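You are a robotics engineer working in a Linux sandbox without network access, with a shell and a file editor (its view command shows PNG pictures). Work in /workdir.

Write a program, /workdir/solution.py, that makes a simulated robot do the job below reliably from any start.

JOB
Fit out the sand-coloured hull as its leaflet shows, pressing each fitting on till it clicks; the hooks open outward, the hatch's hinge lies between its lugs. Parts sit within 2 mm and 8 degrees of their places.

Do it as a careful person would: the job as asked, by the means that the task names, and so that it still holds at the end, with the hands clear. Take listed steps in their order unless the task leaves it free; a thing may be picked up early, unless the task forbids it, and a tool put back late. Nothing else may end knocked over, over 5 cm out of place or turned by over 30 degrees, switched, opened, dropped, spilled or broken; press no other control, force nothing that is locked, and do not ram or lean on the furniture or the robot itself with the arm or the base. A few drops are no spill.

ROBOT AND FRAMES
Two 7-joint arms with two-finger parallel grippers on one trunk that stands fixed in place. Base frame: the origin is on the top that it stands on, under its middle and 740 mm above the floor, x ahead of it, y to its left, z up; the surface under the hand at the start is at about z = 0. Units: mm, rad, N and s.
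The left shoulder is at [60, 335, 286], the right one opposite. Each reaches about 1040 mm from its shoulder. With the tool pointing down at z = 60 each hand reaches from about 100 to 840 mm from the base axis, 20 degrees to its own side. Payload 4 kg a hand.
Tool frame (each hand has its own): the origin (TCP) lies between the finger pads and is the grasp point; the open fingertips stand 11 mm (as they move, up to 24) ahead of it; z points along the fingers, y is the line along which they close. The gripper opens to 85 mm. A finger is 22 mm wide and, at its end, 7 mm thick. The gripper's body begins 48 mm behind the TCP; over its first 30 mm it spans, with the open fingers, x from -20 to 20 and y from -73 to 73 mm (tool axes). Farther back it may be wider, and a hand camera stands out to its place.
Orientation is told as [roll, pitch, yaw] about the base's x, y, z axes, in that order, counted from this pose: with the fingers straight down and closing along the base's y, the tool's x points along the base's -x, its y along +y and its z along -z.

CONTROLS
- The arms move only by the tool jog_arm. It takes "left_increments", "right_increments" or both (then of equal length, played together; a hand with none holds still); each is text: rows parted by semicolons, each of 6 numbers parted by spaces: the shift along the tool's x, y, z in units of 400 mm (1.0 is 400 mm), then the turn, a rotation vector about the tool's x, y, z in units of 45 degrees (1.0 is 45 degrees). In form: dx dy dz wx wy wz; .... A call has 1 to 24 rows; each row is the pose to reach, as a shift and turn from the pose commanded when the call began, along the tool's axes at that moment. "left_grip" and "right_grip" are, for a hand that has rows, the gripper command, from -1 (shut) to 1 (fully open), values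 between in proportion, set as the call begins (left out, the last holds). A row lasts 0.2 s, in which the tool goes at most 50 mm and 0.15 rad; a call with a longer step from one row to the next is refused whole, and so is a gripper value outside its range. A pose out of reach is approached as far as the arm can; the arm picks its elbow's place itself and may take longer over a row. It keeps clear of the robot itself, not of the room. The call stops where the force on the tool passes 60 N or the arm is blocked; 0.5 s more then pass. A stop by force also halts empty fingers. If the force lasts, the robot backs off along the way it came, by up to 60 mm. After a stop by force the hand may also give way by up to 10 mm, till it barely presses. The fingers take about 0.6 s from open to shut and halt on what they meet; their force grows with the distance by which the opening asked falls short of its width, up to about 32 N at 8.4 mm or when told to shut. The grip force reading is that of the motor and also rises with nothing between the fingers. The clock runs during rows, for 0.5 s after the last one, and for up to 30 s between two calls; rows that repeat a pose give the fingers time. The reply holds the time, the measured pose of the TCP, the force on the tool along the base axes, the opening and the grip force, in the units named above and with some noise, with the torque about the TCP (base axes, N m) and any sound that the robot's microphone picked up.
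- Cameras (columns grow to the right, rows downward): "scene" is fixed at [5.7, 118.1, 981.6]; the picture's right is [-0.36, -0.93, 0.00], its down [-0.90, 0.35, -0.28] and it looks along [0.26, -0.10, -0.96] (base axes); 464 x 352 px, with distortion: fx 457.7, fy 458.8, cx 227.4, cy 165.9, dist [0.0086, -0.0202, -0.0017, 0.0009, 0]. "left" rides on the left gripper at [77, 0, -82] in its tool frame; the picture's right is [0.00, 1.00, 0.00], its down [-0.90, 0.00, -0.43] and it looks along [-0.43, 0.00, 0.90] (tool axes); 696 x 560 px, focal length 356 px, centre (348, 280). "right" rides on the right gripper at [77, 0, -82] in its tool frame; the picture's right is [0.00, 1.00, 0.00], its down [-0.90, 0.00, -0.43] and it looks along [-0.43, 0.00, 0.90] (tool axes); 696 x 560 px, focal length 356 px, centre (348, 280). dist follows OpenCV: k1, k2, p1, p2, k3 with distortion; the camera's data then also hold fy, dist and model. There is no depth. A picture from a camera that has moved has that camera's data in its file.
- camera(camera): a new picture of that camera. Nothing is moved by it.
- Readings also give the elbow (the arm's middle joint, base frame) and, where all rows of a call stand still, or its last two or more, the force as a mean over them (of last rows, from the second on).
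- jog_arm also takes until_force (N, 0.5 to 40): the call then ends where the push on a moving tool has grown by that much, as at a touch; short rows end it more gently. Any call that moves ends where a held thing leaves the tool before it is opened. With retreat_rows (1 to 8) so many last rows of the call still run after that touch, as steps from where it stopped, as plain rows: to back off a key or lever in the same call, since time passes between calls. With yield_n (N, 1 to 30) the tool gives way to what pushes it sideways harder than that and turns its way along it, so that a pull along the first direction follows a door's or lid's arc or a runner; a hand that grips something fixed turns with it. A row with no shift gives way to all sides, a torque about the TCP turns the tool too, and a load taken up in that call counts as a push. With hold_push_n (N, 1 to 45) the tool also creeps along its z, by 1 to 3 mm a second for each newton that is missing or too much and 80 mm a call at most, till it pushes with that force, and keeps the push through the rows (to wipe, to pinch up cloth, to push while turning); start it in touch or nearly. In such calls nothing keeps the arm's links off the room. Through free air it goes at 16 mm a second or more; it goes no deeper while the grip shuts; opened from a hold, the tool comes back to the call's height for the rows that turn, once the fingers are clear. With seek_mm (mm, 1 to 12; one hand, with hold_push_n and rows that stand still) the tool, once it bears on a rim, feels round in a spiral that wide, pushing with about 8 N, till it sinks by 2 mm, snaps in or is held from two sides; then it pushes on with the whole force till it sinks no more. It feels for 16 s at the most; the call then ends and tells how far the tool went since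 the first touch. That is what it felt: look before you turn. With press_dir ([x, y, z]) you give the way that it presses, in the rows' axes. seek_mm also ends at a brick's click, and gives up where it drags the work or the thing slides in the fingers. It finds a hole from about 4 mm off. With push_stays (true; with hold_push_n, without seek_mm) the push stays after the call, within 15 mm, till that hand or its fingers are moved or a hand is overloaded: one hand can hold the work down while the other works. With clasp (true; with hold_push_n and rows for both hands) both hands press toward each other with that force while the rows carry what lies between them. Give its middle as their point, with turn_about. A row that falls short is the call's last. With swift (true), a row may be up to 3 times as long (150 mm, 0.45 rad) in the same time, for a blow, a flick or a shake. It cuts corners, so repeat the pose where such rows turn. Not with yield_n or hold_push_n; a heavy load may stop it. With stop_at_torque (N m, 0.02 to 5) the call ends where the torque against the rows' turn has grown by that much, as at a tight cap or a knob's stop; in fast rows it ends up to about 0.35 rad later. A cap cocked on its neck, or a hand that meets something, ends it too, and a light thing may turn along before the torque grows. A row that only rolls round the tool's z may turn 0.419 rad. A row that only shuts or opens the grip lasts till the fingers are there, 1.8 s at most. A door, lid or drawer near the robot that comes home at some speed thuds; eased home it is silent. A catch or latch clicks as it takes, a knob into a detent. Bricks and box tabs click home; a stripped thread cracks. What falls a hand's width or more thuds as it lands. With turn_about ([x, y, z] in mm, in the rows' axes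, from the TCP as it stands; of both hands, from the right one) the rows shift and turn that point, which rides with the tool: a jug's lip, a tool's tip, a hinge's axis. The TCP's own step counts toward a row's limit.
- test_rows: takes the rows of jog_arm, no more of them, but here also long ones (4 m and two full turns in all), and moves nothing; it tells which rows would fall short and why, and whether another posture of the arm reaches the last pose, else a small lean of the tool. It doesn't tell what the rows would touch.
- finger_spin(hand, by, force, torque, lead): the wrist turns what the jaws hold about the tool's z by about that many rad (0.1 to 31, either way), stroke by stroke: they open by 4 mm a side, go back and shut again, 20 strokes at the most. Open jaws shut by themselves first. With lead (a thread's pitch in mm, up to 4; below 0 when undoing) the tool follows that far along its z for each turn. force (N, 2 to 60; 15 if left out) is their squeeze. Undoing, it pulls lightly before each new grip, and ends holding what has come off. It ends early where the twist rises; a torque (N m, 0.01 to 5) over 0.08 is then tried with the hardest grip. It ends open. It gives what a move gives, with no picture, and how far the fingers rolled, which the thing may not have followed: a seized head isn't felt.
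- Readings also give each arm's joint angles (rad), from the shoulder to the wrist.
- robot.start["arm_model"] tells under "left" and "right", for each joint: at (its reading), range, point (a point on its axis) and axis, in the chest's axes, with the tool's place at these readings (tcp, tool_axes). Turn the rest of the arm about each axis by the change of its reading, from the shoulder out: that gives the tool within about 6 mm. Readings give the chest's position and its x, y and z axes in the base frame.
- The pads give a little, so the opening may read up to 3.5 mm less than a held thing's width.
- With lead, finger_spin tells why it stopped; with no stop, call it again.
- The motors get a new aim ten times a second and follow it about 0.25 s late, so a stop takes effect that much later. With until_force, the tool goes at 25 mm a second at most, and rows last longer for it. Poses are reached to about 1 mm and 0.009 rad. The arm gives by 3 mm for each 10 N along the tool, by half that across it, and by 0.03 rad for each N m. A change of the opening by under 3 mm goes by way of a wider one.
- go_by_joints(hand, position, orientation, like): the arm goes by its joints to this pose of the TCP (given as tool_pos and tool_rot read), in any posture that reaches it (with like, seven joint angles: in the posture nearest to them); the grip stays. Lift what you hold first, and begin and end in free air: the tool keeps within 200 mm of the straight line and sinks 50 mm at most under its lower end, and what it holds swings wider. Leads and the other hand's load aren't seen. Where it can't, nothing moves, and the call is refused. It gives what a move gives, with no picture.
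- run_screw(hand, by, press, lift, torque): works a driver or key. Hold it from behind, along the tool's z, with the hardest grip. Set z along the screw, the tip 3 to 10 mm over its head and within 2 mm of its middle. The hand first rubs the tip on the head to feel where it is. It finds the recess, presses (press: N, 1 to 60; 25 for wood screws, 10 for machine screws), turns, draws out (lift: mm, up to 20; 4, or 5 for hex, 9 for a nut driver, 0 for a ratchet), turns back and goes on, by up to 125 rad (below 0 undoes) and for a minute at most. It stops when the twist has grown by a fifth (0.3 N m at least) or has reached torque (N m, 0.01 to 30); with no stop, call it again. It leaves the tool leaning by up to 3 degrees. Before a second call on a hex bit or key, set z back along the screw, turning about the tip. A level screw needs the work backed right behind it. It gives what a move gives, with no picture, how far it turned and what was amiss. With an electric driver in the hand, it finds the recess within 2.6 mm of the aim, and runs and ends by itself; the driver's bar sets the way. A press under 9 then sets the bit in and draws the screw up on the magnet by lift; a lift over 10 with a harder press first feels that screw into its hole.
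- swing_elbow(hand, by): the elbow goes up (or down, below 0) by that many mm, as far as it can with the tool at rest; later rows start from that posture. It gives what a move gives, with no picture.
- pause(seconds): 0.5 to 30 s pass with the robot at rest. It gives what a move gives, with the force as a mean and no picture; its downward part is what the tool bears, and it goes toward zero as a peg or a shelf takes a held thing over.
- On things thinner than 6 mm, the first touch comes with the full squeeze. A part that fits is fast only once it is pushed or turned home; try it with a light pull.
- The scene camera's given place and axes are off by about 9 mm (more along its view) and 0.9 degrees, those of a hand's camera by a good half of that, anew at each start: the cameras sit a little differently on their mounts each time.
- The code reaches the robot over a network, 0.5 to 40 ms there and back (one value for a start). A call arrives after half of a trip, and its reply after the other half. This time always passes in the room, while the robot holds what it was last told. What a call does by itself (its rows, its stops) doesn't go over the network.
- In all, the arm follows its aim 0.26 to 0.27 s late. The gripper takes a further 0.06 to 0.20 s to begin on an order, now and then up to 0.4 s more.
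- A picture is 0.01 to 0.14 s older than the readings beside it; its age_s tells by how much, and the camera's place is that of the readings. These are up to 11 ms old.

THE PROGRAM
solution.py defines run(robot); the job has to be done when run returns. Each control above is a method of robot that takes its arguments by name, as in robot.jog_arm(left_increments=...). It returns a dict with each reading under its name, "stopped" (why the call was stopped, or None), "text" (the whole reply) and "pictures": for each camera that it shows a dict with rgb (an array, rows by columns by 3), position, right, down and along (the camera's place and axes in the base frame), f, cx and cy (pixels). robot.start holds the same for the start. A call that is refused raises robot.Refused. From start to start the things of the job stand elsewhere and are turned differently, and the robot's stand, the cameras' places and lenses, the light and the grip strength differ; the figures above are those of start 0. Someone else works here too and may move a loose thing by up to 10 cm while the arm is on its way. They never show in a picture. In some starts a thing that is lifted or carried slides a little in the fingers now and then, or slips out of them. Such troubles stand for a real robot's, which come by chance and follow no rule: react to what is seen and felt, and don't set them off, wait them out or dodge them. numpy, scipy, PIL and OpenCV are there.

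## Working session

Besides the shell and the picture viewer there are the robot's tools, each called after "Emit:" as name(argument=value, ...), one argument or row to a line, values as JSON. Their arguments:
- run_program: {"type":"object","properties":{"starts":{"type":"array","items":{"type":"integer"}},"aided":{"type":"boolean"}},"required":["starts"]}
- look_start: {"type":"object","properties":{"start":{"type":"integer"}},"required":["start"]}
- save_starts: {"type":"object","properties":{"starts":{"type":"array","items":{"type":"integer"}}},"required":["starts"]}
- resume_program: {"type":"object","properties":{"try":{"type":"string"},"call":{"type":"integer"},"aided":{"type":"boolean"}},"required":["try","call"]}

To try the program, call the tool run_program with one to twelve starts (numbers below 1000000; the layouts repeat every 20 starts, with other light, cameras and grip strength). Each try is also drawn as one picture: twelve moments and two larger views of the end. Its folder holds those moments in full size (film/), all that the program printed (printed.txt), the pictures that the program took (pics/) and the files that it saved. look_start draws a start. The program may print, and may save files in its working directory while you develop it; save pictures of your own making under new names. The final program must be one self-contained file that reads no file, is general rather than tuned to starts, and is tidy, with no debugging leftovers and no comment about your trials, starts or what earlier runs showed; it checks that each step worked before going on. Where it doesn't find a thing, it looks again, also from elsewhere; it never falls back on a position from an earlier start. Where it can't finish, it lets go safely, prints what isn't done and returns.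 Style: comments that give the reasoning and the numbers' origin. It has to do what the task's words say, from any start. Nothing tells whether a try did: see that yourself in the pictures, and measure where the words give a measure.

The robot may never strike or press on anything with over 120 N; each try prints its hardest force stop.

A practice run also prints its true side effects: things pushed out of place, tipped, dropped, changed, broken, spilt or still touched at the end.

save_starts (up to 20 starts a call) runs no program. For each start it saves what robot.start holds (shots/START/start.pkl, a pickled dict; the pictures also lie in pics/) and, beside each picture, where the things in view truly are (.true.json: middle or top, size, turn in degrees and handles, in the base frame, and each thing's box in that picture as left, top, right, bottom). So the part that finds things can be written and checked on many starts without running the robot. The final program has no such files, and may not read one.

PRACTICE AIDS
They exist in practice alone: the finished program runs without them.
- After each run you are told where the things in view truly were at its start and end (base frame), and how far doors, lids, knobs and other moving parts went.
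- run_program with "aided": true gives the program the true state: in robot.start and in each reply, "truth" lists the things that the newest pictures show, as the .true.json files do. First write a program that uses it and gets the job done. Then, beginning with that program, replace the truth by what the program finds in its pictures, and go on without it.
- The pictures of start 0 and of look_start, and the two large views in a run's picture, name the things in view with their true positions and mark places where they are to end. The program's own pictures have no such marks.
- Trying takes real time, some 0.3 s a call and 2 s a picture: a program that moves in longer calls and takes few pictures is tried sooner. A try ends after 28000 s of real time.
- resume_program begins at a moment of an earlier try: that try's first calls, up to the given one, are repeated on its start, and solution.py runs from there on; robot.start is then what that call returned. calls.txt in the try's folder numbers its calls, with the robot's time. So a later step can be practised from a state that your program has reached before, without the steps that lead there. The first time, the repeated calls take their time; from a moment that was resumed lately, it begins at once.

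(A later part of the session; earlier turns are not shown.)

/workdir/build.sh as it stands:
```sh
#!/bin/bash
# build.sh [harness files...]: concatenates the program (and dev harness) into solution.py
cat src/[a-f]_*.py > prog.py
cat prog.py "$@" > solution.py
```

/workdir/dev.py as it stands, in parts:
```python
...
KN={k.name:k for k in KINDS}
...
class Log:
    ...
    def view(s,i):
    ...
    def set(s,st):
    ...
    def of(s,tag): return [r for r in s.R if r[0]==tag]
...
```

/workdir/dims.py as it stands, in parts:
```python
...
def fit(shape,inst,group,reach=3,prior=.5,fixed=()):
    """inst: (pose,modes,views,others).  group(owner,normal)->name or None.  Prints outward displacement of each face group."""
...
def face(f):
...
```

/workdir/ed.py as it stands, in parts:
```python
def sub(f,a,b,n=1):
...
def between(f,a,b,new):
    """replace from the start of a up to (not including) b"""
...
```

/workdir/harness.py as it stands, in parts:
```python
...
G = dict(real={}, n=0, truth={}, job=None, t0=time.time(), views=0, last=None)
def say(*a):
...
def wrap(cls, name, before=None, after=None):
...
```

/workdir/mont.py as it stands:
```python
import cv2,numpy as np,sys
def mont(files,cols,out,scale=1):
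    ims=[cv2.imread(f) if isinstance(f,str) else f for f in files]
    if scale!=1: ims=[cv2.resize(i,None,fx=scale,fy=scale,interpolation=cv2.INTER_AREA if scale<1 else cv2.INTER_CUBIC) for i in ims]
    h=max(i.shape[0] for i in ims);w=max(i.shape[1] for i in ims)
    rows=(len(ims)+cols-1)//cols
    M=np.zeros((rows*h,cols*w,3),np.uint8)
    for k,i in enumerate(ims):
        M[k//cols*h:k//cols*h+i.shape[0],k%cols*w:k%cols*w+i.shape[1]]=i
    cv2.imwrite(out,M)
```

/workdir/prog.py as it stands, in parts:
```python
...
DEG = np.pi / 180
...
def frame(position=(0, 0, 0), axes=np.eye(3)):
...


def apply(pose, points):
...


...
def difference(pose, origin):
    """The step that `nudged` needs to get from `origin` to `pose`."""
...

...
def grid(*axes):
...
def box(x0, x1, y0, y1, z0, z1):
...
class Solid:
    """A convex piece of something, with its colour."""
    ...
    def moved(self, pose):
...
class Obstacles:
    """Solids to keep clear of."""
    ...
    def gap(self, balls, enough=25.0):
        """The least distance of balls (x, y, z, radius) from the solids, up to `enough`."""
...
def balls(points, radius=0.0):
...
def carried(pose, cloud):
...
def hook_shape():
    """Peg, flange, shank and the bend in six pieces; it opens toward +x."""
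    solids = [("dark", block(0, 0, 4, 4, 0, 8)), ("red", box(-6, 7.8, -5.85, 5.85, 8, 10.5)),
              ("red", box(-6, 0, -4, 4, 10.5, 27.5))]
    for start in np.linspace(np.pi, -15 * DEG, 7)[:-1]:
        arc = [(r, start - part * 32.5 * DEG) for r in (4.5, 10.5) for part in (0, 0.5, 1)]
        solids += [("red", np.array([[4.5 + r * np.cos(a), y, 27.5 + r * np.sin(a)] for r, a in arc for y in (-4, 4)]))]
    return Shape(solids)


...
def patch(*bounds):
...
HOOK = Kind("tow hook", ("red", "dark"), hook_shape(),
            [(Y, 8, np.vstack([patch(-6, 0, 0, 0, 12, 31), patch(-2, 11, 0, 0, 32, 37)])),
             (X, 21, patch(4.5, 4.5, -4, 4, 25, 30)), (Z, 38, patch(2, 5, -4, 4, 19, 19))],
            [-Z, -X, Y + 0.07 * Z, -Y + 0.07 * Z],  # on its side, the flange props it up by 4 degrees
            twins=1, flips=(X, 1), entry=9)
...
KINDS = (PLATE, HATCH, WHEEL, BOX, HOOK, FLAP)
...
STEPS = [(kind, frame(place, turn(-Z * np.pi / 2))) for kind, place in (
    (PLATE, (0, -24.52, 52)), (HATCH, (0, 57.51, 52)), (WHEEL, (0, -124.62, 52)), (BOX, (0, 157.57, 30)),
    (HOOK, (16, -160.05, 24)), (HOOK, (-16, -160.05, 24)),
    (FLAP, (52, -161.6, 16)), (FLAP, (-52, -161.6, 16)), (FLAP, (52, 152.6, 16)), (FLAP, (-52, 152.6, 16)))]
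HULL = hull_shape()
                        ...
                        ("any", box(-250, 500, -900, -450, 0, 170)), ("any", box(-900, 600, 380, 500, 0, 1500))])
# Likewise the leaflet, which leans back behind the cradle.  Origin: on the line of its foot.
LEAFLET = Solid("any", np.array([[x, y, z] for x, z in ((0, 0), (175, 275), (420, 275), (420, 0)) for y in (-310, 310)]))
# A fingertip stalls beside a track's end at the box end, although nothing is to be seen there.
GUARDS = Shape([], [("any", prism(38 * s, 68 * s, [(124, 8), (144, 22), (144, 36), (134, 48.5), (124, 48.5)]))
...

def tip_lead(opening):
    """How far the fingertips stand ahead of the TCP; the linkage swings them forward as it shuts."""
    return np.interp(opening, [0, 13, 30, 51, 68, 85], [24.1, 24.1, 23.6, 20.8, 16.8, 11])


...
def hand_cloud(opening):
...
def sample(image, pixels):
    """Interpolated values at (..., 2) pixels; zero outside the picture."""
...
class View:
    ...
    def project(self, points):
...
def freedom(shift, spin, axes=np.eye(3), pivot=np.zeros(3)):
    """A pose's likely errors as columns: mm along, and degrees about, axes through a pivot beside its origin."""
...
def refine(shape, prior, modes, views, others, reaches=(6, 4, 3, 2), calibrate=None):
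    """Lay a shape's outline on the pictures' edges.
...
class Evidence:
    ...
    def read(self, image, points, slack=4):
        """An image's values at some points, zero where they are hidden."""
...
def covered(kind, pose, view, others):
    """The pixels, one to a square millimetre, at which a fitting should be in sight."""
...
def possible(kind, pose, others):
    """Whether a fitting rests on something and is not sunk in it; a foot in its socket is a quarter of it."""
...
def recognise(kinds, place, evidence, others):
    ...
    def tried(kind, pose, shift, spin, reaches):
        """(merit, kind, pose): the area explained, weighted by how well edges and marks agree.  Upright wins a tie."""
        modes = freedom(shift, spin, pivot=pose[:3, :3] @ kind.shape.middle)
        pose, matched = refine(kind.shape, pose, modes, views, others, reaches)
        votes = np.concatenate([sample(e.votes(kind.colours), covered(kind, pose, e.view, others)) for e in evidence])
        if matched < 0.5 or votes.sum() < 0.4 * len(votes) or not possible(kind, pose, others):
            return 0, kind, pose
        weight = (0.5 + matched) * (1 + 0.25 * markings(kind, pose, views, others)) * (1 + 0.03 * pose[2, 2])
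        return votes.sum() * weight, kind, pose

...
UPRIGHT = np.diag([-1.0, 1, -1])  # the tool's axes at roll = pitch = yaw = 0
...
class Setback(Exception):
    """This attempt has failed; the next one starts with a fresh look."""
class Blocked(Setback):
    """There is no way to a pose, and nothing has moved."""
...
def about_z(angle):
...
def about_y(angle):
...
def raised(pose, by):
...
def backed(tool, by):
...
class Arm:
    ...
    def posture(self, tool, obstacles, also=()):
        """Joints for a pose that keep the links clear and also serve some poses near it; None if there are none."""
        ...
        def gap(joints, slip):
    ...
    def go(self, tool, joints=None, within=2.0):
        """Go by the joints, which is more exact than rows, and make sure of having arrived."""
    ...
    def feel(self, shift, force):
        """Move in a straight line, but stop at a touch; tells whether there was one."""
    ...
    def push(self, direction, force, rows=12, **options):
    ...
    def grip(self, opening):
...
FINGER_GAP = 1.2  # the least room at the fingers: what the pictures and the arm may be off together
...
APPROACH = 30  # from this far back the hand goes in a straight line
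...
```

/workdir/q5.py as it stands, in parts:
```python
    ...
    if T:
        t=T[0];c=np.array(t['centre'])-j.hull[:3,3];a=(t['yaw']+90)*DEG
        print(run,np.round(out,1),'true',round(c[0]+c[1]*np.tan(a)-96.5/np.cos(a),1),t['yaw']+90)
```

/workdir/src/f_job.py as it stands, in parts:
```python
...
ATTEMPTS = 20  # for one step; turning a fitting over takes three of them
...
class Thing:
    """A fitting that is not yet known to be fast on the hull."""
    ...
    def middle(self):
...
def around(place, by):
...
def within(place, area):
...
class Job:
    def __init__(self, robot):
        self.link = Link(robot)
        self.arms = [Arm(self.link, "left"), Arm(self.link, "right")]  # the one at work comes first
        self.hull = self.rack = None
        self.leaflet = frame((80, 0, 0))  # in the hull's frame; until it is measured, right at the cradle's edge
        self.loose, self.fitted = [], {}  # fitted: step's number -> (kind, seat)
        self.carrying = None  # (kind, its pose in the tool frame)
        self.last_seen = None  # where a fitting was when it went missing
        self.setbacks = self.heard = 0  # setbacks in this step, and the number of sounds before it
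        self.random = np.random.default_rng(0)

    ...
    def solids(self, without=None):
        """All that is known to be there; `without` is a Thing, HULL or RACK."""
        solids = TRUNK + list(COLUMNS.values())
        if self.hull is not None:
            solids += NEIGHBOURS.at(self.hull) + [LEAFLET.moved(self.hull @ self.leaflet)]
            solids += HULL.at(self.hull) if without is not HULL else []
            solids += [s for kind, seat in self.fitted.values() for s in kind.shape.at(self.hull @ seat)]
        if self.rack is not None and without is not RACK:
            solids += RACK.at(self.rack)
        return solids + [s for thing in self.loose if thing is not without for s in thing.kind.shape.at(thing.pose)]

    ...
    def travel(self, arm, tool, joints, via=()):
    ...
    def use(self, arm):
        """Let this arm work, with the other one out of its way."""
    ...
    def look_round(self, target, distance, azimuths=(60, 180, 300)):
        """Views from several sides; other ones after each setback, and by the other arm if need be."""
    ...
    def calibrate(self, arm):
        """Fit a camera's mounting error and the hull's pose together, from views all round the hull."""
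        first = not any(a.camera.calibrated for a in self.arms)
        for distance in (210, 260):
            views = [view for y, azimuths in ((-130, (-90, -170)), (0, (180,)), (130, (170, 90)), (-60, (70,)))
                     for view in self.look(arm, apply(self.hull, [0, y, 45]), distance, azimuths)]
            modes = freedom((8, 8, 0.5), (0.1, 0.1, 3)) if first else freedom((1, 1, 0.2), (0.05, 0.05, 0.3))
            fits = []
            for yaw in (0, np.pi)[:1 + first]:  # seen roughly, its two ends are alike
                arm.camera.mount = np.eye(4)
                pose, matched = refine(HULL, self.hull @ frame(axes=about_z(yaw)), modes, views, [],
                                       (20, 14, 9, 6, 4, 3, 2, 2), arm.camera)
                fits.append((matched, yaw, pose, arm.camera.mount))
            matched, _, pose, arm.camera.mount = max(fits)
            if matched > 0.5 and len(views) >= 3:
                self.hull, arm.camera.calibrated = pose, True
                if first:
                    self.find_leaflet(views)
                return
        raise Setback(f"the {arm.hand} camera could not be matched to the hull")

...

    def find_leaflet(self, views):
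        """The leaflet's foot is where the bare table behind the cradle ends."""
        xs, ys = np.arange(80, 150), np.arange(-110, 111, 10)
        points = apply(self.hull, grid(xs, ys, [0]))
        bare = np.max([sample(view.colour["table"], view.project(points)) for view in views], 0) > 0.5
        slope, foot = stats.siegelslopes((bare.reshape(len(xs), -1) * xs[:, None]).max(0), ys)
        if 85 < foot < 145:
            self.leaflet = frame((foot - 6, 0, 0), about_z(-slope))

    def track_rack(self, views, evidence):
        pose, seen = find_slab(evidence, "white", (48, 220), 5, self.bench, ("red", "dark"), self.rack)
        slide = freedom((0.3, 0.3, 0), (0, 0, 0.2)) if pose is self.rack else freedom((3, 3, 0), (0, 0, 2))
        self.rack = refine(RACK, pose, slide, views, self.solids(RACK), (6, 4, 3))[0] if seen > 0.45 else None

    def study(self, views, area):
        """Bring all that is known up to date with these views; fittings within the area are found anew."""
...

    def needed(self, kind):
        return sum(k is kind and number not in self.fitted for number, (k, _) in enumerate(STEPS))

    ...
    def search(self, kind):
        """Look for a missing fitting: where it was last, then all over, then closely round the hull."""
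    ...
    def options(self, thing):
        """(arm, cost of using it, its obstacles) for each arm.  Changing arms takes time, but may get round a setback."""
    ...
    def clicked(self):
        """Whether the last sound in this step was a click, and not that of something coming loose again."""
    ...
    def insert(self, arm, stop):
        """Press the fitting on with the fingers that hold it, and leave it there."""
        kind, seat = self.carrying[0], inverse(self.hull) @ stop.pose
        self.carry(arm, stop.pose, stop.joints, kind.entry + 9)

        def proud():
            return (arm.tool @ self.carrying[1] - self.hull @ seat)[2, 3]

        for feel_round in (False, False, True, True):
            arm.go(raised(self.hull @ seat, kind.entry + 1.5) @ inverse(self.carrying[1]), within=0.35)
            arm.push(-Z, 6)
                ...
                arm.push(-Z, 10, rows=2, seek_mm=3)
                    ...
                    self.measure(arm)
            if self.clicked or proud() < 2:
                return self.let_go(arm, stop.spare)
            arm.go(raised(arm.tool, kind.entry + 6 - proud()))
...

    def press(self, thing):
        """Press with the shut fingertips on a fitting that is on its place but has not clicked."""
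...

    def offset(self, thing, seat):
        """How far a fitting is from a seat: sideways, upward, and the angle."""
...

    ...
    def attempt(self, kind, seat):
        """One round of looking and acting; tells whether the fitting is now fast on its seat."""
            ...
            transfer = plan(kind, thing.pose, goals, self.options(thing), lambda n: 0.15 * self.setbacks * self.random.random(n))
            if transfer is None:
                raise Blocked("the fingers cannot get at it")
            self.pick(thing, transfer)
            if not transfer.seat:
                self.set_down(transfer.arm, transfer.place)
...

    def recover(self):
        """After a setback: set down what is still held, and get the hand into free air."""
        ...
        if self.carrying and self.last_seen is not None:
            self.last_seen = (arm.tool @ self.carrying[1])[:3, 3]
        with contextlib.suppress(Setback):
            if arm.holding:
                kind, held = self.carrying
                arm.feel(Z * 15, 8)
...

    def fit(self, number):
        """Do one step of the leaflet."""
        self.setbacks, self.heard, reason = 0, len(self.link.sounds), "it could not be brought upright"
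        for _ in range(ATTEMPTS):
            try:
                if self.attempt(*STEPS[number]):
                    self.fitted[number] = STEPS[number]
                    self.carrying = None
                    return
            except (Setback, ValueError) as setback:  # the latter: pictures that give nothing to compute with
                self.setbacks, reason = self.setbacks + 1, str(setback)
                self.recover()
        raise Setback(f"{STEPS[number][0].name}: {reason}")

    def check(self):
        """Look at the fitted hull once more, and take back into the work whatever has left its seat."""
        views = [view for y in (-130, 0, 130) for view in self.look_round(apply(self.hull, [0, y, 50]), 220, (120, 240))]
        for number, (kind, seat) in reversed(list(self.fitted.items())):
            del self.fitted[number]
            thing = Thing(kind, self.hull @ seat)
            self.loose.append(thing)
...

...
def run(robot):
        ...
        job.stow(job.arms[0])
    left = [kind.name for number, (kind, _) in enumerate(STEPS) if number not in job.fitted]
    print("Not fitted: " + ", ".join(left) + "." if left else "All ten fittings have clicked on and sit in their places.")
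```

View /workdir/v/a.png

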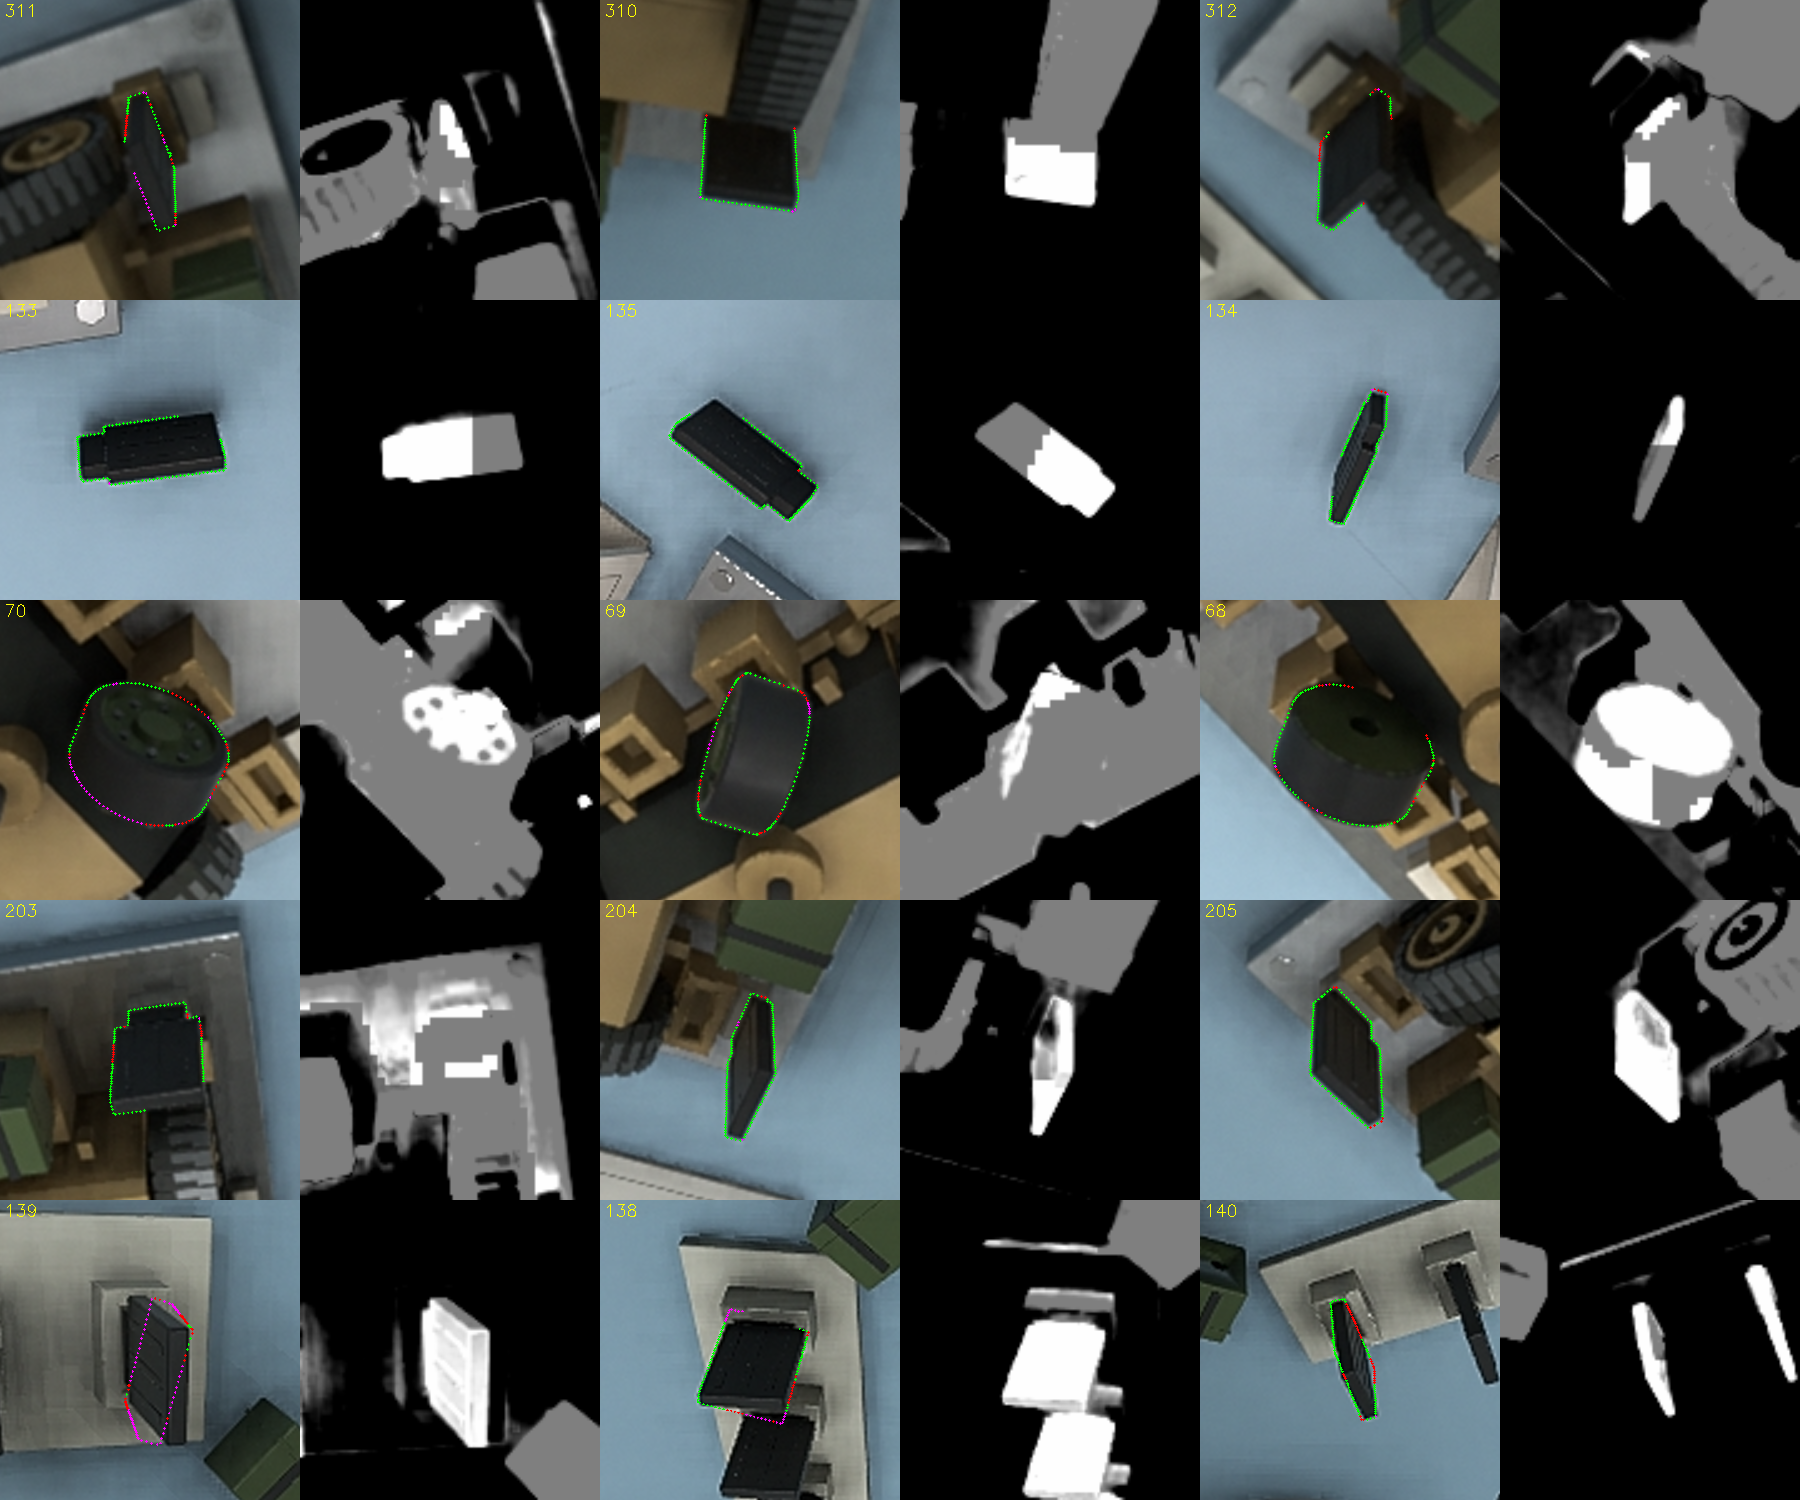

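```bash
cd /workdir; python3 - <<'E'
from ed import *
sub('C','''        modes = freedom(shift, spin, pivot=pose[:3, :3] @ kind.shape.middle)
        pose, matched = refine(kind.shape, pose, modes, views, others, reaches)
        votes = np.concatenate([sample(e.votes(kind.colours), covered(kind, pose, e.view, others)) for e in evidence])
        if matched < 0.5 or votes.sum() < 0.4 * len(votes) or not possible(kind, pose, others):
            return 0, kind, pose
''','''        for _ in range(2):  # a half-way fit gets a second go from where it has come to
            modes = freedom(shift, spin, pivot=pose[:3, :3] @ kind.shape.middle)
            pose, matched = refine(kind.shape, pose, modes, views, others, reaches)
            if not 0.35 < matched < 0.65:
                break
        votes = np.concatenate([sample(e.votes(kind.colours), covered(kind, pose, e.view, others)) for e in evidence])
        # Before dark parts of the hull its colours tell little; then its edges have to fit all the better.
        if matched < 0.5 or votes.sum() < max(0.9 - matched, 0.15) * len(votes) or not possible(kind, pose, others):
            return 0, kind, pose
''')
between('B','''# Likewise the leaflet''','''# A fingertip stalls''','')
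sub('B','''def tip_lead(''','''def leaflet(foot=80, slope=0, span=(-310, 310)):
    """The bound of the leaflet, in the hull's frame.  It leans back from a line behind the cradle."""
    profile = ((0, 0), (175, 275), (420, 275), (420, 0))
    return Solid("any", np.array([[foot + slope * y + x, y, z] for x, z in profile for y in span], float))


def tip_lead(''')
sub('F','''        self.leaflet = frame((80, 0, 0))  # in the hull's frame; until it is measured, right at the cradle's edge
''','''        self.leaflet = leaflet()  # until it is measured, as near and as wide as it could be
''')
sub('F','[LEAFLET.moved(self.hull @ self.leaflet)]','[self.leaflet.moved(self.hull)]')
between('F','''    def find_leaflet(''','''    def track_rack(''','''    def find_leaflet(self, views):
        """The leaflet's foot is where the bare table behind the cradle ends."""
        xs, ys = np.arange(80, 170), np.arange(-310, 311, 10)
        points = apply(self.hull, grid(xs, ys, [0]))
        bare = np.max([sample(view.colour["table"], view.project(points)) for view in views], 0) > 0.5
        ends = (bare.reshape(len(xs), -1) * xs[:, None]).max(0)
        slope, foot = stats.siegelslopes(ends[abs(ys) <= 110], ys[abs(ys) <= 110])
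        if 85 < foot < 145:
            hidden = ys[ends < foot + slope * ys + 15]  # it is 420 mm wide, so it cannot reach far past these
            self.leaflet = leaflet(foot - 6, slope, (min(hidden[0], hidden[-1] - 420) - 20, max(hidden[-1], hidden[0] + 420) + 20))

''')
s=open('q5.py').read()
s=s[:s.index('    out=[]')]+'''    if T:
        t=T[0];c=np.array(t['centre'])-j.hull[:3,3];a=(t['yaw']+90)*DEG
        print(run,j.leaflet.corners[:2,:2].round().ravel(),'true',np.round([c[:2]+about_z(a)[:2,:2]@[-96.5,s*210] for s in (-1,1)]).ravel())
'''
open('q5.py','w').write(s)
E
./build.sh; python3 q5.py;  time python3 bench.py b2
```

```text
018_start1 [  85. -250.   99.  210.] true [  89. -232.  104.  188.]
018_start10 [ 116. -250.  116.  210.] true [ 119. -226.  119.  194.]
018_start11 [ 126. -200.   79.  270.] true [ 128. -177.   84.  241.]
018_start13 [ 120. -320.  120.  140.] true [ 124. -296.  124.  124.]
018_start18 [ 103. -210.  115.  260.] true [ 109. -189.  116.  230.]
018_start19 [ 125. -170.  110.  300.] true [ 129. -153.  114.  267.]
018_start4 [ 113. -280.  113.  180.] true [ 117. -256.  117.  164.]
018_start5 [  82. -220.  124.  250.] true [  89. -196.  125.  222.]
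021_start12 [ 118. -230.  118.  240.] true [ 121. -208.  121.  212.]
021_start13 [ 120. -320.  120.  140.] true [ 124. -296.  124.  124.]
021_start15 [ 118. -190.  102.  280.] true [ 121. -168.  106.  252.]
021_start16 [ 110. -290.   89.  170.] true [ 110. -264.   95.  156.]
021_start2 [  88. -190.   95.  280.] true [  93. -170.  100.  250.]
021_start3 [ 129. -300.  111.  160.] true [ 131. -280.  116.  140.]
021_start6 [ 133. -220.  123.  240.] true [ 134. -204.  127.  216.]
021_start7 [ 115. -160.   96.  300.] true [ 121. -147.   99.  272.]
[((False, 'hull', 'MISS'), 2), ((False, 'hull', 'ok'), 83), ((False, 'table', 'MISS'), 2), ((False, 'table', 'ok'), 230), ((True, 'hull', 'BAD'), 3), ((True, 'hull', 'MISS'), 4), ((True, 'hull', 'ok'), 7), ((True, 'table', 'ok'), 64)] mean s 2.2
21_12 BAD mud flap [465. 260.   5.] [(239, (73, 90, np.float64(8.0)))]
21_13 BAD spare whe [390.  40.  55.] [(94, (14, 59, np.float64(0.9)))]
21_16 MISS mud flap [175. 220.  25.] [138]
21_16 MISS mud flap [265. 220.  35.] [313, 325, 337, 349]
21_2 MISS tow hook [260. 160.  25.] [80]
21_2 BAD mud flap [465. 325.  20.] [(224, (0, 21, np.float64(2.9)))]
21_3 MISS mud flap [ 510. -125.    0.] [224, 265]
real	5m39.818s
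user	9m33.217s
sys	0m4.341s
```

```bash
cd /workdir; cat dims.py; grep -h "sits True.*tow hook" runs/02*/trace.txt runs/018*/trace.txt | awk 'NR%3==0' | cut -c1-150 | sed 's/  */ /g' | head -30
```

```text
from dev import *
def outline_idx(shape,pose,view,others):
    P,u,n,c=outline(shape,pose,view,others)
    if not len(P): return None
    from scipy.spatial import cKDTree
    if not hasattr(shape,'tree'): shape.tree=cKDTree(shape.spots)
    return P,u,n,c,shape.tree.query(apply(inverse(pose),P))[1]
def fit(shape,inst,group,reach=3,prior=.5,fixed=()):
    """inst: (pose,modes,views,others).  group(owner,normal)->name or None.  Prints outward displacement of each face group."""
    rows=[];names={};cols=0;blocks=[]
    for pose,modes,views,others in inst:
        pose=refine(shape,pose,modes,views,others,(5,3,2))[0]
        for v in views:
            o=outline_idx(shape,pose,v,others)
            if o is None: continue
            P,u,n,c,idx=o;d=edge_offsets(v,u,n,c,reach)
            axes,sight=v.pose[:3,:3],P-v.eye;tilt=-((u-v.centre)*n).sum(1)/v.focal
            push=np.c_[n,tilt]@axes.T*(v.focal/(sight@axes[:,2]))[:,None];J=np.c_[push,np.cross(P-pose[:3,3],push)]@modes
            pl=push@pose[:3,:3]
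            for k in np.flatnonzero(np.isfinite(d)):
                f1,f2=shape.face1[idx[k]],shape.face2[idx[k]];ab=np.linalg.lstsq(np.c_[f1,f2],pl[k],rcond=None)[0];e={}
                for f,w in zip((f1,f2),ab):
                    g=group(shape.owner[idx[k]],f)
                    if g and g not in fixed: i=names.setdefault(g,len(names));e[i]=e.get(i,0)+w
                rows.append((cols,J[k],e,d[k],1 if c[k]!='pin' else -1))
        cols+=modes.shape[1]
    N=len(names);A=np.zeros((len(rows),cols+N+1));b=np.array([r[3] for r in rows])
    for r,(c0,J,e,d,s) in enumerate(rows):
        A[r,c0:c0+len(J)]=J;A[r,-1]=s*.15
        for i,w in e.items(): A[r,cols+i]=w*prior
    x=np.zeros(A.shape[1])
    for s in (1.5,1,.7,.7,.7):
        W=A.T/(1+((b-A@x)/s)**2);H=W@A+np.eye(len(x));x=np.linalg.solve(H,W@b)
    sd=np.sqrt(np.diag(inverse(H)))
    print('  n',len(b),'med %.2f -> %.2f'%(np.median(abs(b)),np.median(abs(b-A@x))),'bias %.2f'%(x[-1]*.15),' '.join('%s %+.2f(%.2f)'%(g,x[cols+i]*prior,sd[cols+i]*prior) for g,i in sorted(names.items())))
def face(f):
    i=abs(f).argmax()
    return ('-','+')[int(f[i]>0)]+'xyz'[i] if abs(f[i])>.999 else None
def upright(pose,z=None):
    R=aligned(pose[:3,2],Z)@pose[:3,:3];p=pose[:3,3].copy()
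    if z is not None: p[2]=z
    return frame(p,R)
[1462] sits True [303, 304] m 0.88 a 0.85 tow hook [0.48 0.96 2.37] err [-0.5 -0.5 1.5] yaw -89/-90 tilt 2/0
[1508] sits True [313, 314] m 0.90 a 0.85 tow hook [0.76 1.11 1.74] err [-0.4 -0. 1.6] yaw -90/-90 tilt 2/0
[712] sits True [191] m 0.60 a 0.94 tow hook [ 0.81 -0.51 1.81] err [ 1. -0.3 -0.7] yaw -90/-91 tilt 2/0
[1330] sits True [331, 332] m 0.91 a 0.85 tow hook [1.3 1.37 0.82] err [ 0.3 -0.2 1.1] yaw -90/-91 tilt 1/0
[1366] sits True [343, 344] m 0.90 a 0.86 tow hook [1.37 1.74 1.79] err [0.2 0.1 1.5] yaw -89/-89 tilt 1/0
[533] sits True [119] m 0.84 a 0.92 tow hook [0.28 0.71 1.27] err [ 0.5 -2.3 0.7] yaw -91/-90 tilt 1/0
[705] sits True [174] m 0.90 a 0.92 tow hook [0.23 0.42 0.39] err [-0.3 -1.9 -0.5] yaw -89/-89 tilt 0/0
[1626] sits True [361, 362] m 0.83 a 0.83 tow hook [0.98 0.79 2.93] err [ 0.2 0.2 -0. ] yaw -88/-89 tilt 2/0
[1662] sits True [373, 374] m 0.86 a 0.84 tow hook [0.98 0.8 2.05] err [0.2 0.2 0. ] yaw -89/-90 tilt 2/0
[583] sits True [127] m 0.93 a 0.94 tow hook [ 0.25 -0.86 0.47] err [ 0.5 -1.7 -0.8] yaw -90/-90 tilt 0/0
[683] sits True [158] m 0.75 a 0.95 tow hook [ 1.05 -0.11 1.2 ] err [ 0.2 -0.2 -0. ] yaw -89/-90 tilt 1/0
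[1717] sits True [400, 401] m 0.83 a 0.81 tow hook [1.44 1.77 1.62] err [-0.8 0.2 1.9] yaw -89/-90 tilt 1/0
[1753] sits True [412, 413] m 0.87 a 0.80 tow hook [1.25 1.23 1.29] err [-0.6 -0.1 1.4] yaw -89/-90 tilt 1/0
[291] sits True [61] m 0.87 a 0.97 tow hook [0.83 1.21 1.97] err [-0.3 0.1 1.4] yaw -90/-89 tilt 2/0
[314] sits True [71] m 0.91 a 0.96 tow hook [ 0.36 -1.24 0.37] err [ 0.6 -1.2 -1.6] yaw -90/-90 tilt 0/0
[653] sits True [131, 132] m 0.88 a 0.87 tow hook [0.91 1.1 1.69] err [-0.4 0.1 0.9] yaw -89/-90 tilt 1/0
[746] sits True [155, 156] m 0.88 a 0.85 tow hook [1.18 1.43 1.54] err [-0.6 -0.1 1.3] yaw -89/-90 tilt 1/0
[309] sits True [66] m 0.91 a 0.94 tow hook [ 0.31 -0.97 0.87] err [ 0.5 -1.8 -0.9] yaw -90/-90 tilt 1/0
[316] sits True [70] m 0.92 a 0.95 tow hook [ 0.21 -0.86 0.46] err [ 0.1 -1.5 -0.9] yaw -90/-90 tilt 0/0
[601] sits True [126, 127] m 0.88 a 0.87 tow hook [1.1 1.13 1.28] err [ 0.5 -0.1 1.3] yaw -89/-90 tilt 1/0
[569] sits True [108, 109] m 0.87 a 0.87 tow hook [0.92 1.27 1.8 ] err [ 0.2 -0.2 1.1] yaw -89/-90 tilt 2/0
```

```bash
cd /workdir; cat > q7.py <<'E'
from dims import *
inst=[]
for run in sorted(r.split('/')[1] for r in glob.glob('runs/02*/views.pkl')):
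    L=Log(run)
    for (_,vs,area,s0),(_,_,st) in zip(L.of('study'),L.of('studied')):
        if len(vs)>3: continue
        j=L.set(st)
        for t in j.loose:
            if t.kind is HOOK and within(t.middle,area) and t.middle[2]<21 and area[0][1]-area[0][0]<60 and len(inst)<40:
                inst.append((t.pose,freedom(1,2),[L.view(i) for i in vs],j.solids(t)))
print(len(inst))
def g(o,f):
    n=face(f)
    return None if o>2 or n is None else 'PFS'[o]+n
for k in range(2): fit(HOOK.shape,inst[k::2],g,reach=4,prior=1)
E
python3 q7.py
```

```text
26
  n 5972 med 0.36 -> 0.28 bias -0.23 F+x -0.33(0.07) F+y +0.08(0.07) F+z +0.07(0.05) F-x +0.20(0.07) F-y +0.05(0.07) F-z +0.24(0.05) P+x +0.37(0.10) P+y +0.03(0.10) P+z -0.11(0.08) P-x -0.57(0.09) P-y -0.00(0.10) P-z -0.04(0.06) S+x +0.68(0.06) S+y +0.02(0.06) S+z -0.18(0.63) S-x +0.04(0.05) S-y -0.16(0.06)
  n 6205 med 0.36 -> 0.27 bias -0.25 F+x -0.21(0.07) F+y +0.03(0.08) F+z +0.10(0.05) F-x +0.23(0.07) F-y +0.01(0.07) F-z +0.38(0.05) P+x +0.56(0.09) P+y +0.09(0.10) P+z -0.16(0.10) P-x -0.59(0.08) P-y -0.12(0.10) P-z +0.09(0.05) S+x +0.79(0.06) S+y +0.07(0.07) S+z -0.74(0.62) S-x +0.06(0.04) S-y -0.07(0.06) S-z +0.35(0.98)
```

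```bash
cd /workdir; python3 - <<'E'
from ed import *
sub('B','''("red", box(-6, 7.8, -5.85, 5.85, 8, 10.5)),
              ("red", box(-6, 0, -4, 4, 10.5, 27.5))]''','''("red", box(-6.75, 7, -5.9, 5.9, 7.7, 10.5)),
              ("red", box(-6.5, 0, -4, 4, 10.5, 27.5))]''')
sub('B','''for r in (4.5, 10.5) for part''','''for r in (4.3, 10.5) for part''')
sub('B','''[[4.5 + r * np.cos(a), y''','''[[4 + r * np.cos(a), y''')
sub('B','''patch(-6, 0, 0, 0, 12, 31), patch(-2, 11, 0, 0, 32, 37)''','''patch(-6.5, -0.5, 0, 0, 12, 31), patch(-2.5, 10.5, 0, 0, 32, 37)''')
sub('B','''patch(4.5, 4.5, -4, 4, 25, 30)), (Z, 38, patch(2, 5, -4, 4, 19, 19))''','''patch(4, 4, -4, 4, 25, 30)), (Z, 38, patch(1.5, 4.5, -4, 4, 19, 19))''')
sub('F','''        self.hull = self.rack = None
''','''        self.hull = self.cradled = self.rack = None  # cradled: the hull's pose as it was first found
''')
sub('F','''                if first:
                    self.find_leaflet(views)
''','''                if first:
                    self.cradled = pose
                    self.find_leaflet(views)
''')
sub('F','''            hidden = ys[ends < foot + slope * ys + 15]  # it is 420 mm wide, so it cannot reach far past these
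            self.leaflet = leaflet(foot - 6, slope, (min(hidden[0], hidden[-1] - 420) - 20, max(hidden[-1], hidden[0] + 420) + 20))
''','''            first, last = ys[ends < foot + slope * ys + 15][[0, -1]]
            spare = 20 + max(420 - (last - first), 0)  # it is 420 mm wide, even if less of it was seen
            self.leaflet = leaflet(foot - 6, slope, (first - spare, last + spare))
''')
sub('F','''    def needed(self, kind):''','''    def review(self, seat):
        """See what lies round a seat, and whether a tug has lifted the hull onto the cradle's stops."""
        place = (self.hull @ seat)[:3, 3]
        views = self.look_round(place + 10 * Z, 220)
        (level, fair), (lifted, better) = (
            refine(HULL, self.cradled, modes, views, self.solids(HULL), (14, 9, 6, 4, 3, 2))
            for modes in (freedom((1, 1, 0), (0, 0, 0.3)), freedom((3, 4, 4), (1.5, 2, 1))))
        if max(fair, better) > 0.4:
            self.hull = lifted if better > fair + 0.12 else level
        self.study(views, around(place, 80))

    def needed(self, kind):''')
sub('F','''            if self.clicked or proud() < 2:
                return''','''            if self.clicked or proud() < kind.entry - 4:  # pulling it out again could lift the hull
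                return''')
between('F','''    def press(self, thing):''','''    def offset(''','''    def poise(self, thing, top, onward):
        """Hold shut fingertips just over a point of a fitting, with room for some shifts from there."""
        arms, cloud = self.options(thing), hand_cloud(0)
        for lean, aside, (arm, _, obstacles), yaw in itertools.product(
                (0, 20, -20, 40, -40), (0, 4, -4), arms, (0, 180, 90, 270, 45, 135, 225, 315)):
            axes = about_z(yaw * DEG) @ UPRIGHT @ about_y(lean * DEG)
            edge = -11 * np.sign(lean)  # leaning, the fingers touch with their low edge
            tool = frame(top + 4 * Z - axes @ [edge, aside, tip_lead(0)], axes)
            if all(obstacles.gap(carried(frame(shift) @ tool, cloud)) > FINGER_GAP for shift in (0 * Z, *onward)):
                joints = arm.posture(tool, obstacles, [raised(tool, APPROACH)])
                if joints is not None:
                    with contextlib.suppress(Blocked):
                        self.use(arm)
                        arm.grip(0)
                        self.travel(arm, raised(tool, APPROACH), joints)
                        return arm, tool
        raise Blocked("the fingers cannot get at its top")

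    def press(self, thing):
        """Press on a fitting that is on its place but has not clicked."""
        arm, tool = self.poise(thing, apply(thing.pose, thing.kind.shape.corners[:, 2].max() * Z), [-8 * Z])
        for force in (6, 12, 8, 8):  # again if it stays silent at first, or springs back
            before = len(self.link.sounds)
            arm.go(tool)
            arm.push(-Z, force)
            arm.go(raised(tool, APPROACH))
            heard = self.link.sounds[before:]
            if heard[-1:] != ["pop"] and (heard or force > 10):
                break

    def drag(self, thing):
        """Slide a fitting that cannot be gripped toward free space, with fingertips on its top."""
        points, obstacles = apply(thing.pose, thing.kind.cloud[:, :3]), Obstacles(self.solids(thing))
        crest = points[points[:, 2] > points[:, 2].max() - 1.5]
        tops = crest.mean(0) + 0.7 * np.vstack([0 * Z, self.random.choice(crest, 3) - crest.mean(0)])

        def merit(shift):  # room at the end, less what it would scrape on the way
            scrape = min(obstacles.gap(balls(points + 2 * Z + shift * share), 0) for share in np.linspace(0.1, 1, 8))
            return obstacles.gap(balls(thing.middle[None] + 25 * Z + shift), 60) + 8 * scrape + 6 * self.random.random()

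        shifts = [about_z(angle * DEG) @ X * length for length, angle in grid([15, 30, 45], np.arange(0, 360, 15))]
        for shift, top in itertools.product(sorted(shifts, key=merit, reverse=True)[:8], tops):
            with contextlib.suppress(Blocked):
                arm, tool = self.poise(thing, top, [shift * share - 4 * Z for share in np.linspace(0, 1, 6)])
                self.loose.remove(thing)
                self.last_seen = thing.middle + shift
                arm.feel(tool[:3, 3] - 2 * Z - arm.tool[:3, 3], 4)
                arm.push(-Z, 5)
                arm.feel(shift, 10)
                arm.feel(Z * APPROACH, 10)
                return
        raise Blocked("the fingers cannot get at it")

''')
sub('F','''            if transfer is None:
                raise Blocked("the fingers cannot get at it")
''','''            if transfer is None:
                self.drag(thing)
                return False
''')
sub('F','''        self.carrying = None
        if self.obstacles(arm).gap(''','''        self.carrying = None
        if self.obstacles(arm).gap(''')
sub('F','''            self.last_seen = (arm.tool @ self.carrying[1])[:3, 3]
''','''            self.last_seen = (arm.tool @ self.carrying[1])[:3, 3]
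            if not arm.holding:  # what has slipped may still hang by a corner
                arm.grip(arm.opening + 12)
''')
between('F','''    def fit(self, number):''','''    def check(''','''    def fit(self, number):
        """Do one step of the leaflet."""
        kind, seat = STEPS[number]
        self.setbacks, self.heard, reason = 0, len(self.link.sounds), "it could not be brought upright"
        for _ in range(ATTEMPTS):
            try:
                if self.attempt(kind, seat):
                    self.fitted[number] = kind, seat
                    self.carrying = None
                    return
            except (Setback, ValueError) as setback:  # the latter: pictures that give nothing to compute with
                self.setbacks, reason = self.setbacks + 1, str(setback)
                with contextlib.suppress(Setback, ValueError):
                    self.recover()
                    if self.setbacks % 5 == 4:  # what is taken for this kind may be something else
                        self.loose = [thing for thing in self.loose if thing.kind is not kind]
                    self.review(seat)
        raise Setback(f"{kind.name}: {reason}")

''')
between('F','''    left = [kind.name''',None,'''    left = [kind.name for number, (kind, _) in enumerate(STEPS) if number not in job.fitted]
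    if left:
        print(f"Not fitted: {', '.join(left)}.")
    elif job.link.fast < len(STEPS):
        print("All ten fittings sit in their places, but one was heard to come loose and did not click again.")
    else:
        print("All ten fittings have clicked on and sit in their places.")
''')
E
cat ed.py; tail -20 src/f_job.py
```

```text
def sub(f,a,b,n=1):
    f={'A':'src/a_geometry.py','B':'src/b_models.py','C':'src/c_vision.py','D':'src/d_arm.py','E':'src/e_plan.py','F':'src/f_job.py'}.get(f,f)
    s=open(f).read();assert s.count(a)>=1,(f,a);assert n==0 or s.count(a)==1,('many',f,a);open(f,'w').write(s.replace(a,b))
def between(f,a,b,new):
    """replace from the start of a up to (not including) b"""
    f={'A':'src/a_geometry.py','B':'src/b_models.py','C':'src/c_vision.py','D':'src/d_arm.py','E':'src/e_plan.py','F':'src/f_job.py'}.get(f,f)
    s=open(f).read();i=s.index(a);j=s.index(b,i) if b else len(s);open(f,'w').write(s[:i]+new+s[j:])
            if len(self.fitted) == len(STEPS):
                break


def run(robot):
    job = Job(robot)
    try:
        job.work()
    except (Setback, ValueError) as setback:
        print(f"Stopped: {setback}.")
    with contextlib.suppress(Setback):
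        job.recover()
        job.stow(job.arms[0])
    left = [kind.name for number, (kind, _) in enumerate(STEPS) if number not in job.fitted]
    if left:
        print(f"Not fitted: {', '.join(left)}.")
    elif job.link.fast < len(STEPS):
        print("All ten fittings sit in their places, but one was heard to come loose and did not click again.")
    else:
        print("All ten fittings have clicked on and sit in their places.")
```

```bash
cd /workdir; python3 - <<'E'
from ed import *
sub('F','''        self.last_seen = None
        arm.go(backed(arm.tool, APPROACH))''','''        self.carrying = self.last_seen = None
        arm.go(backed(arm.tool, APPROACH))''')
sub('F','''                    self.fitted[number] = kind, seat
                    self.carrying = None
''','''                    self.fitted[number] = kind, seat
''')
E
cat > mkres.py <<'E'
# mkres.py RUN:call ... : writes resume.py, a harness that takes up a logged job at that call
from dev import *
import re,base64
S={}
for a in sys.argv[1:]:
    run,call=a.split(':');L=Log(run);call=int(call)
    st=[r[-1] for r in L.of('studied') if L.V[r[1][-1]][2]<=call][-1];j=L.set(st)
    cal=[L.V[r[1]-1][4] for r in L.of('calibrated') if L.V[r[1]-1][2]<=call]
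    tr=open(L.dir+'/trace.txt').read();last=[v for v in L.V.values() if v[2]<=call][-1][4]
    txt=open(L.dir+'/replies.txt').read().split('#%d '%call)[1];t=float(re.search(r'time_s: ([\d.]+)',txt)[1])
    S[t]=dict(st,leaflet=j.leaflet.corners,cal=cal,first=last,cradled=L.of('calibrated')[0][-1]['hull'],given={h:x.camera.given for h,x in L.arm.items()})
    print(a,t,st['fitted'],[(n,p[:3,3].round()) for n,p in st['loose']],cal,last)
open('resume.py','w').write('''
import base64
RES = pickle.loads(base64.b64decode(%r))
def work(j):
    st = RES[min(RES, key=lambda t: abs(t - j.link.readings['time_s']))]; KN = {k.name: k for k in KINDS}
    j.hull, j.rack, j.cradled, j.leaflet = st['hull'], st['rack'], st['cradled'], Solid('any', st['leaflet'])
    j.loose = [Thing(KN[n], p) for n, p in st['loose']]; j.fitted = {i: STEPS[i] for i in st['fitted']}
    j.link.sounds += ['snap'] * len(j.fitted)
    for a in j.arms: a.camera.mount, a.camera.calibrated, a.camera.given = st['mounts'][a.hand], a.hand in st['cal'], st['given'][a.hand]
    j.arms.sort(key=lambda a: a.hand != st['first'])
    for n in range(10):
        if n not in j.fitted:
            try: j.fit(n)
            except Setback as e: say('GAVE UP', n, e)
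Job.work = work
ATTEMPTS = 12
'''%base64.b64encode(pickle.dumps(S)).decode())
E
./build.sh; grep -n "cannot get at" runs/021_start3/trace.txt | head -3; python3 mkres.py 021_start13:1121 021_start3:$(grep "cannot get at" runs/021_start3/trace.txt | head -1 | sed 's/\[\([0-9]*\)\].*/\1/'); sed -n '1121,1123p' runs/021_start13/calls.txt | cut -c1-150; ./build.sh harness.py resume.py
```

```text
407:[1502] XX attempt Blocked the fingers cannot get at it
411:[1511] XX attempt Blocked the fingers cannot get at it
415:[1520] XX attempt Blocked the fingers cannot get at it
021_start13:1121 2448.8 [0, 1, 3, 4, 5, 6, 7] [('mud flap', array([253., 412.,   8.])), ('spare wheel', array([391.,  45.,  53.])), ('mud flap', array([447., 350.,  19.]))] ['left', 'right'] left
021_start3:1502 3044.9 [0, 1, 2, 3, 4, 5, 6, 7] [('mud flap', array([216., -31.,   2.])), ('mud flap', array([483.,  39.,  27.]))] ['left', 'right'] left
1121 2444.5 s camera
1122 2448.8 s go_by_joints
1123 2449.8 s pause
```

```bash
cd /workdir; grep -n " 304[0-9]\.[0-9] s" runs/021_start3/calls.txt | cut -c1-60
```

```text
1500:1500 3040.0 s go_by_joints
1501:1501 3041.0 s pause
1502:1502 3041.0 s camera
1503:1503 3044.9 s go_by_joints
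1504:1504 3045.9 s pause
1505:1505 3045.9 s camera
```

Emit:
resume_program(
  try="021_start13",
  call=1121,
  aided=true,
)

```text
start 13: the program ran to its end; ended at 2953 s after 259 calls; force stops 0; side effects: none; picture: runs/023_start13/film.png
truly, at the start (base frame, mm): large mud flap middle [253.0, 413.0, 27.0], turned -90.0 degrees; large mud flap middle [253.0, 377.0, 27.0], turned -90.0 degrees; large mud flap middle [252.0, 341.0, 27.0], turned -90.0 degrees; large mud flap middle [252.0, 305.0, 27.0], turned -90.0 degrees; large tow hook middle [252.0, 265.0, 26.0], turned -90.0 degrees; large tow hook middle [251.0, 229.0, 26.0], turned -90.0 degrees; large spare wheel middle [315.0, 105.0, 7.0], turned 17.0 degrees; large armour plate middle [182.0, -111.0, 5.0], turned -58.0 degrees; large hatch cover middle [244.0, 125.0, 6.0], turned -143.0 degrees; large stowage box middle [452.0, -75.0, 11.0], turned -133.0 degrees; large sand-coloured hull middle [415.0, 165.0, 36.0], turned -90.0 degrees; leaflet middle [635.0, 78.0, 133.0], turned -90.0 degrees; road wheel middle [409.0, -168.0, 10.0], turned -90.0 degrees; road wheel middle [337.0, -168.0, 10.0], turned -90.0 degrees; fittings rack middle [252.0, 323.0, 8.0], turned -90.0 degrees; toothed drive wheel middle [481.0, -168.0, 10.0], turned -90.0 degrees
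truly, at the end (base frame, mm): large mud flap middle [468.0, 316.0, 35.0], turned -90.0 degrees; large mud flap middle [364.0, 317.0, 35.0], turned -90.0 degrees; large mud flap middle [292.0, 3.0, 41.0], turned -90.0 degrees; large mud flap middle [419.0, -49.0, 2.0], turned -49.0 degrees; large tow hook middle [318.0, -17.0, 5.0], turned -56.0 degrees; large tow hook middle [454.0, -39.0, 5.0], turned -101.0 degrees; large spare wheel middle [415.0, 40.0, 59.0], turned 25.0 degrees; large armour plate middle [288.0, 152.0, 5.0], turned -68.0 degrees; large hatch cover middle [311.0, 200.0, 10.0], turned -86.0 degrees; large stowage box middle [298.0, 10.0, 11.0], turned -112.0 degrees
All ten fittings have clicked on and sit in their places.
```

```bash
cd /workdir; cat >> force.py <<'E'
# ...and drag it once afterwards, whether or not it could be gripped
_plan = plan
def plan(kind, pose, *a):
    if G.get('drag') and G['job'].setbacks:
        G['drag'] = False; return None
    return _plan(kind, pose, *a)
_fit2 = Job.fit
def fit2(j, number):
    G['drag'] = number in (2, 3, 4, 6, 8, 9) and number not in G.get('tried', ())
    _fit2(j, number)
Job.fit = fit2
ATTEMPTS = 14
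E
cat >> harness.py <<'E'
wrap(Job, 'drag', lambda j, t: say('   DRAG', t.kind.name, t.middle.round(1)), lambda r, dt, j, t: say('   dragged to', j.last_seen.round(1), '%.0fs' % dt))
wrap(Job, 'review', None, lambda r, dt, j, seat: say('   reviewed', difference(j.hull, j.cradled) * [1, 1, 1, 57, 57, 57]))
E
./build.sh harness.py force.py; python3 -c "import solution"; rm -f trace.txt views.pkl
```

```text
(no output)
```

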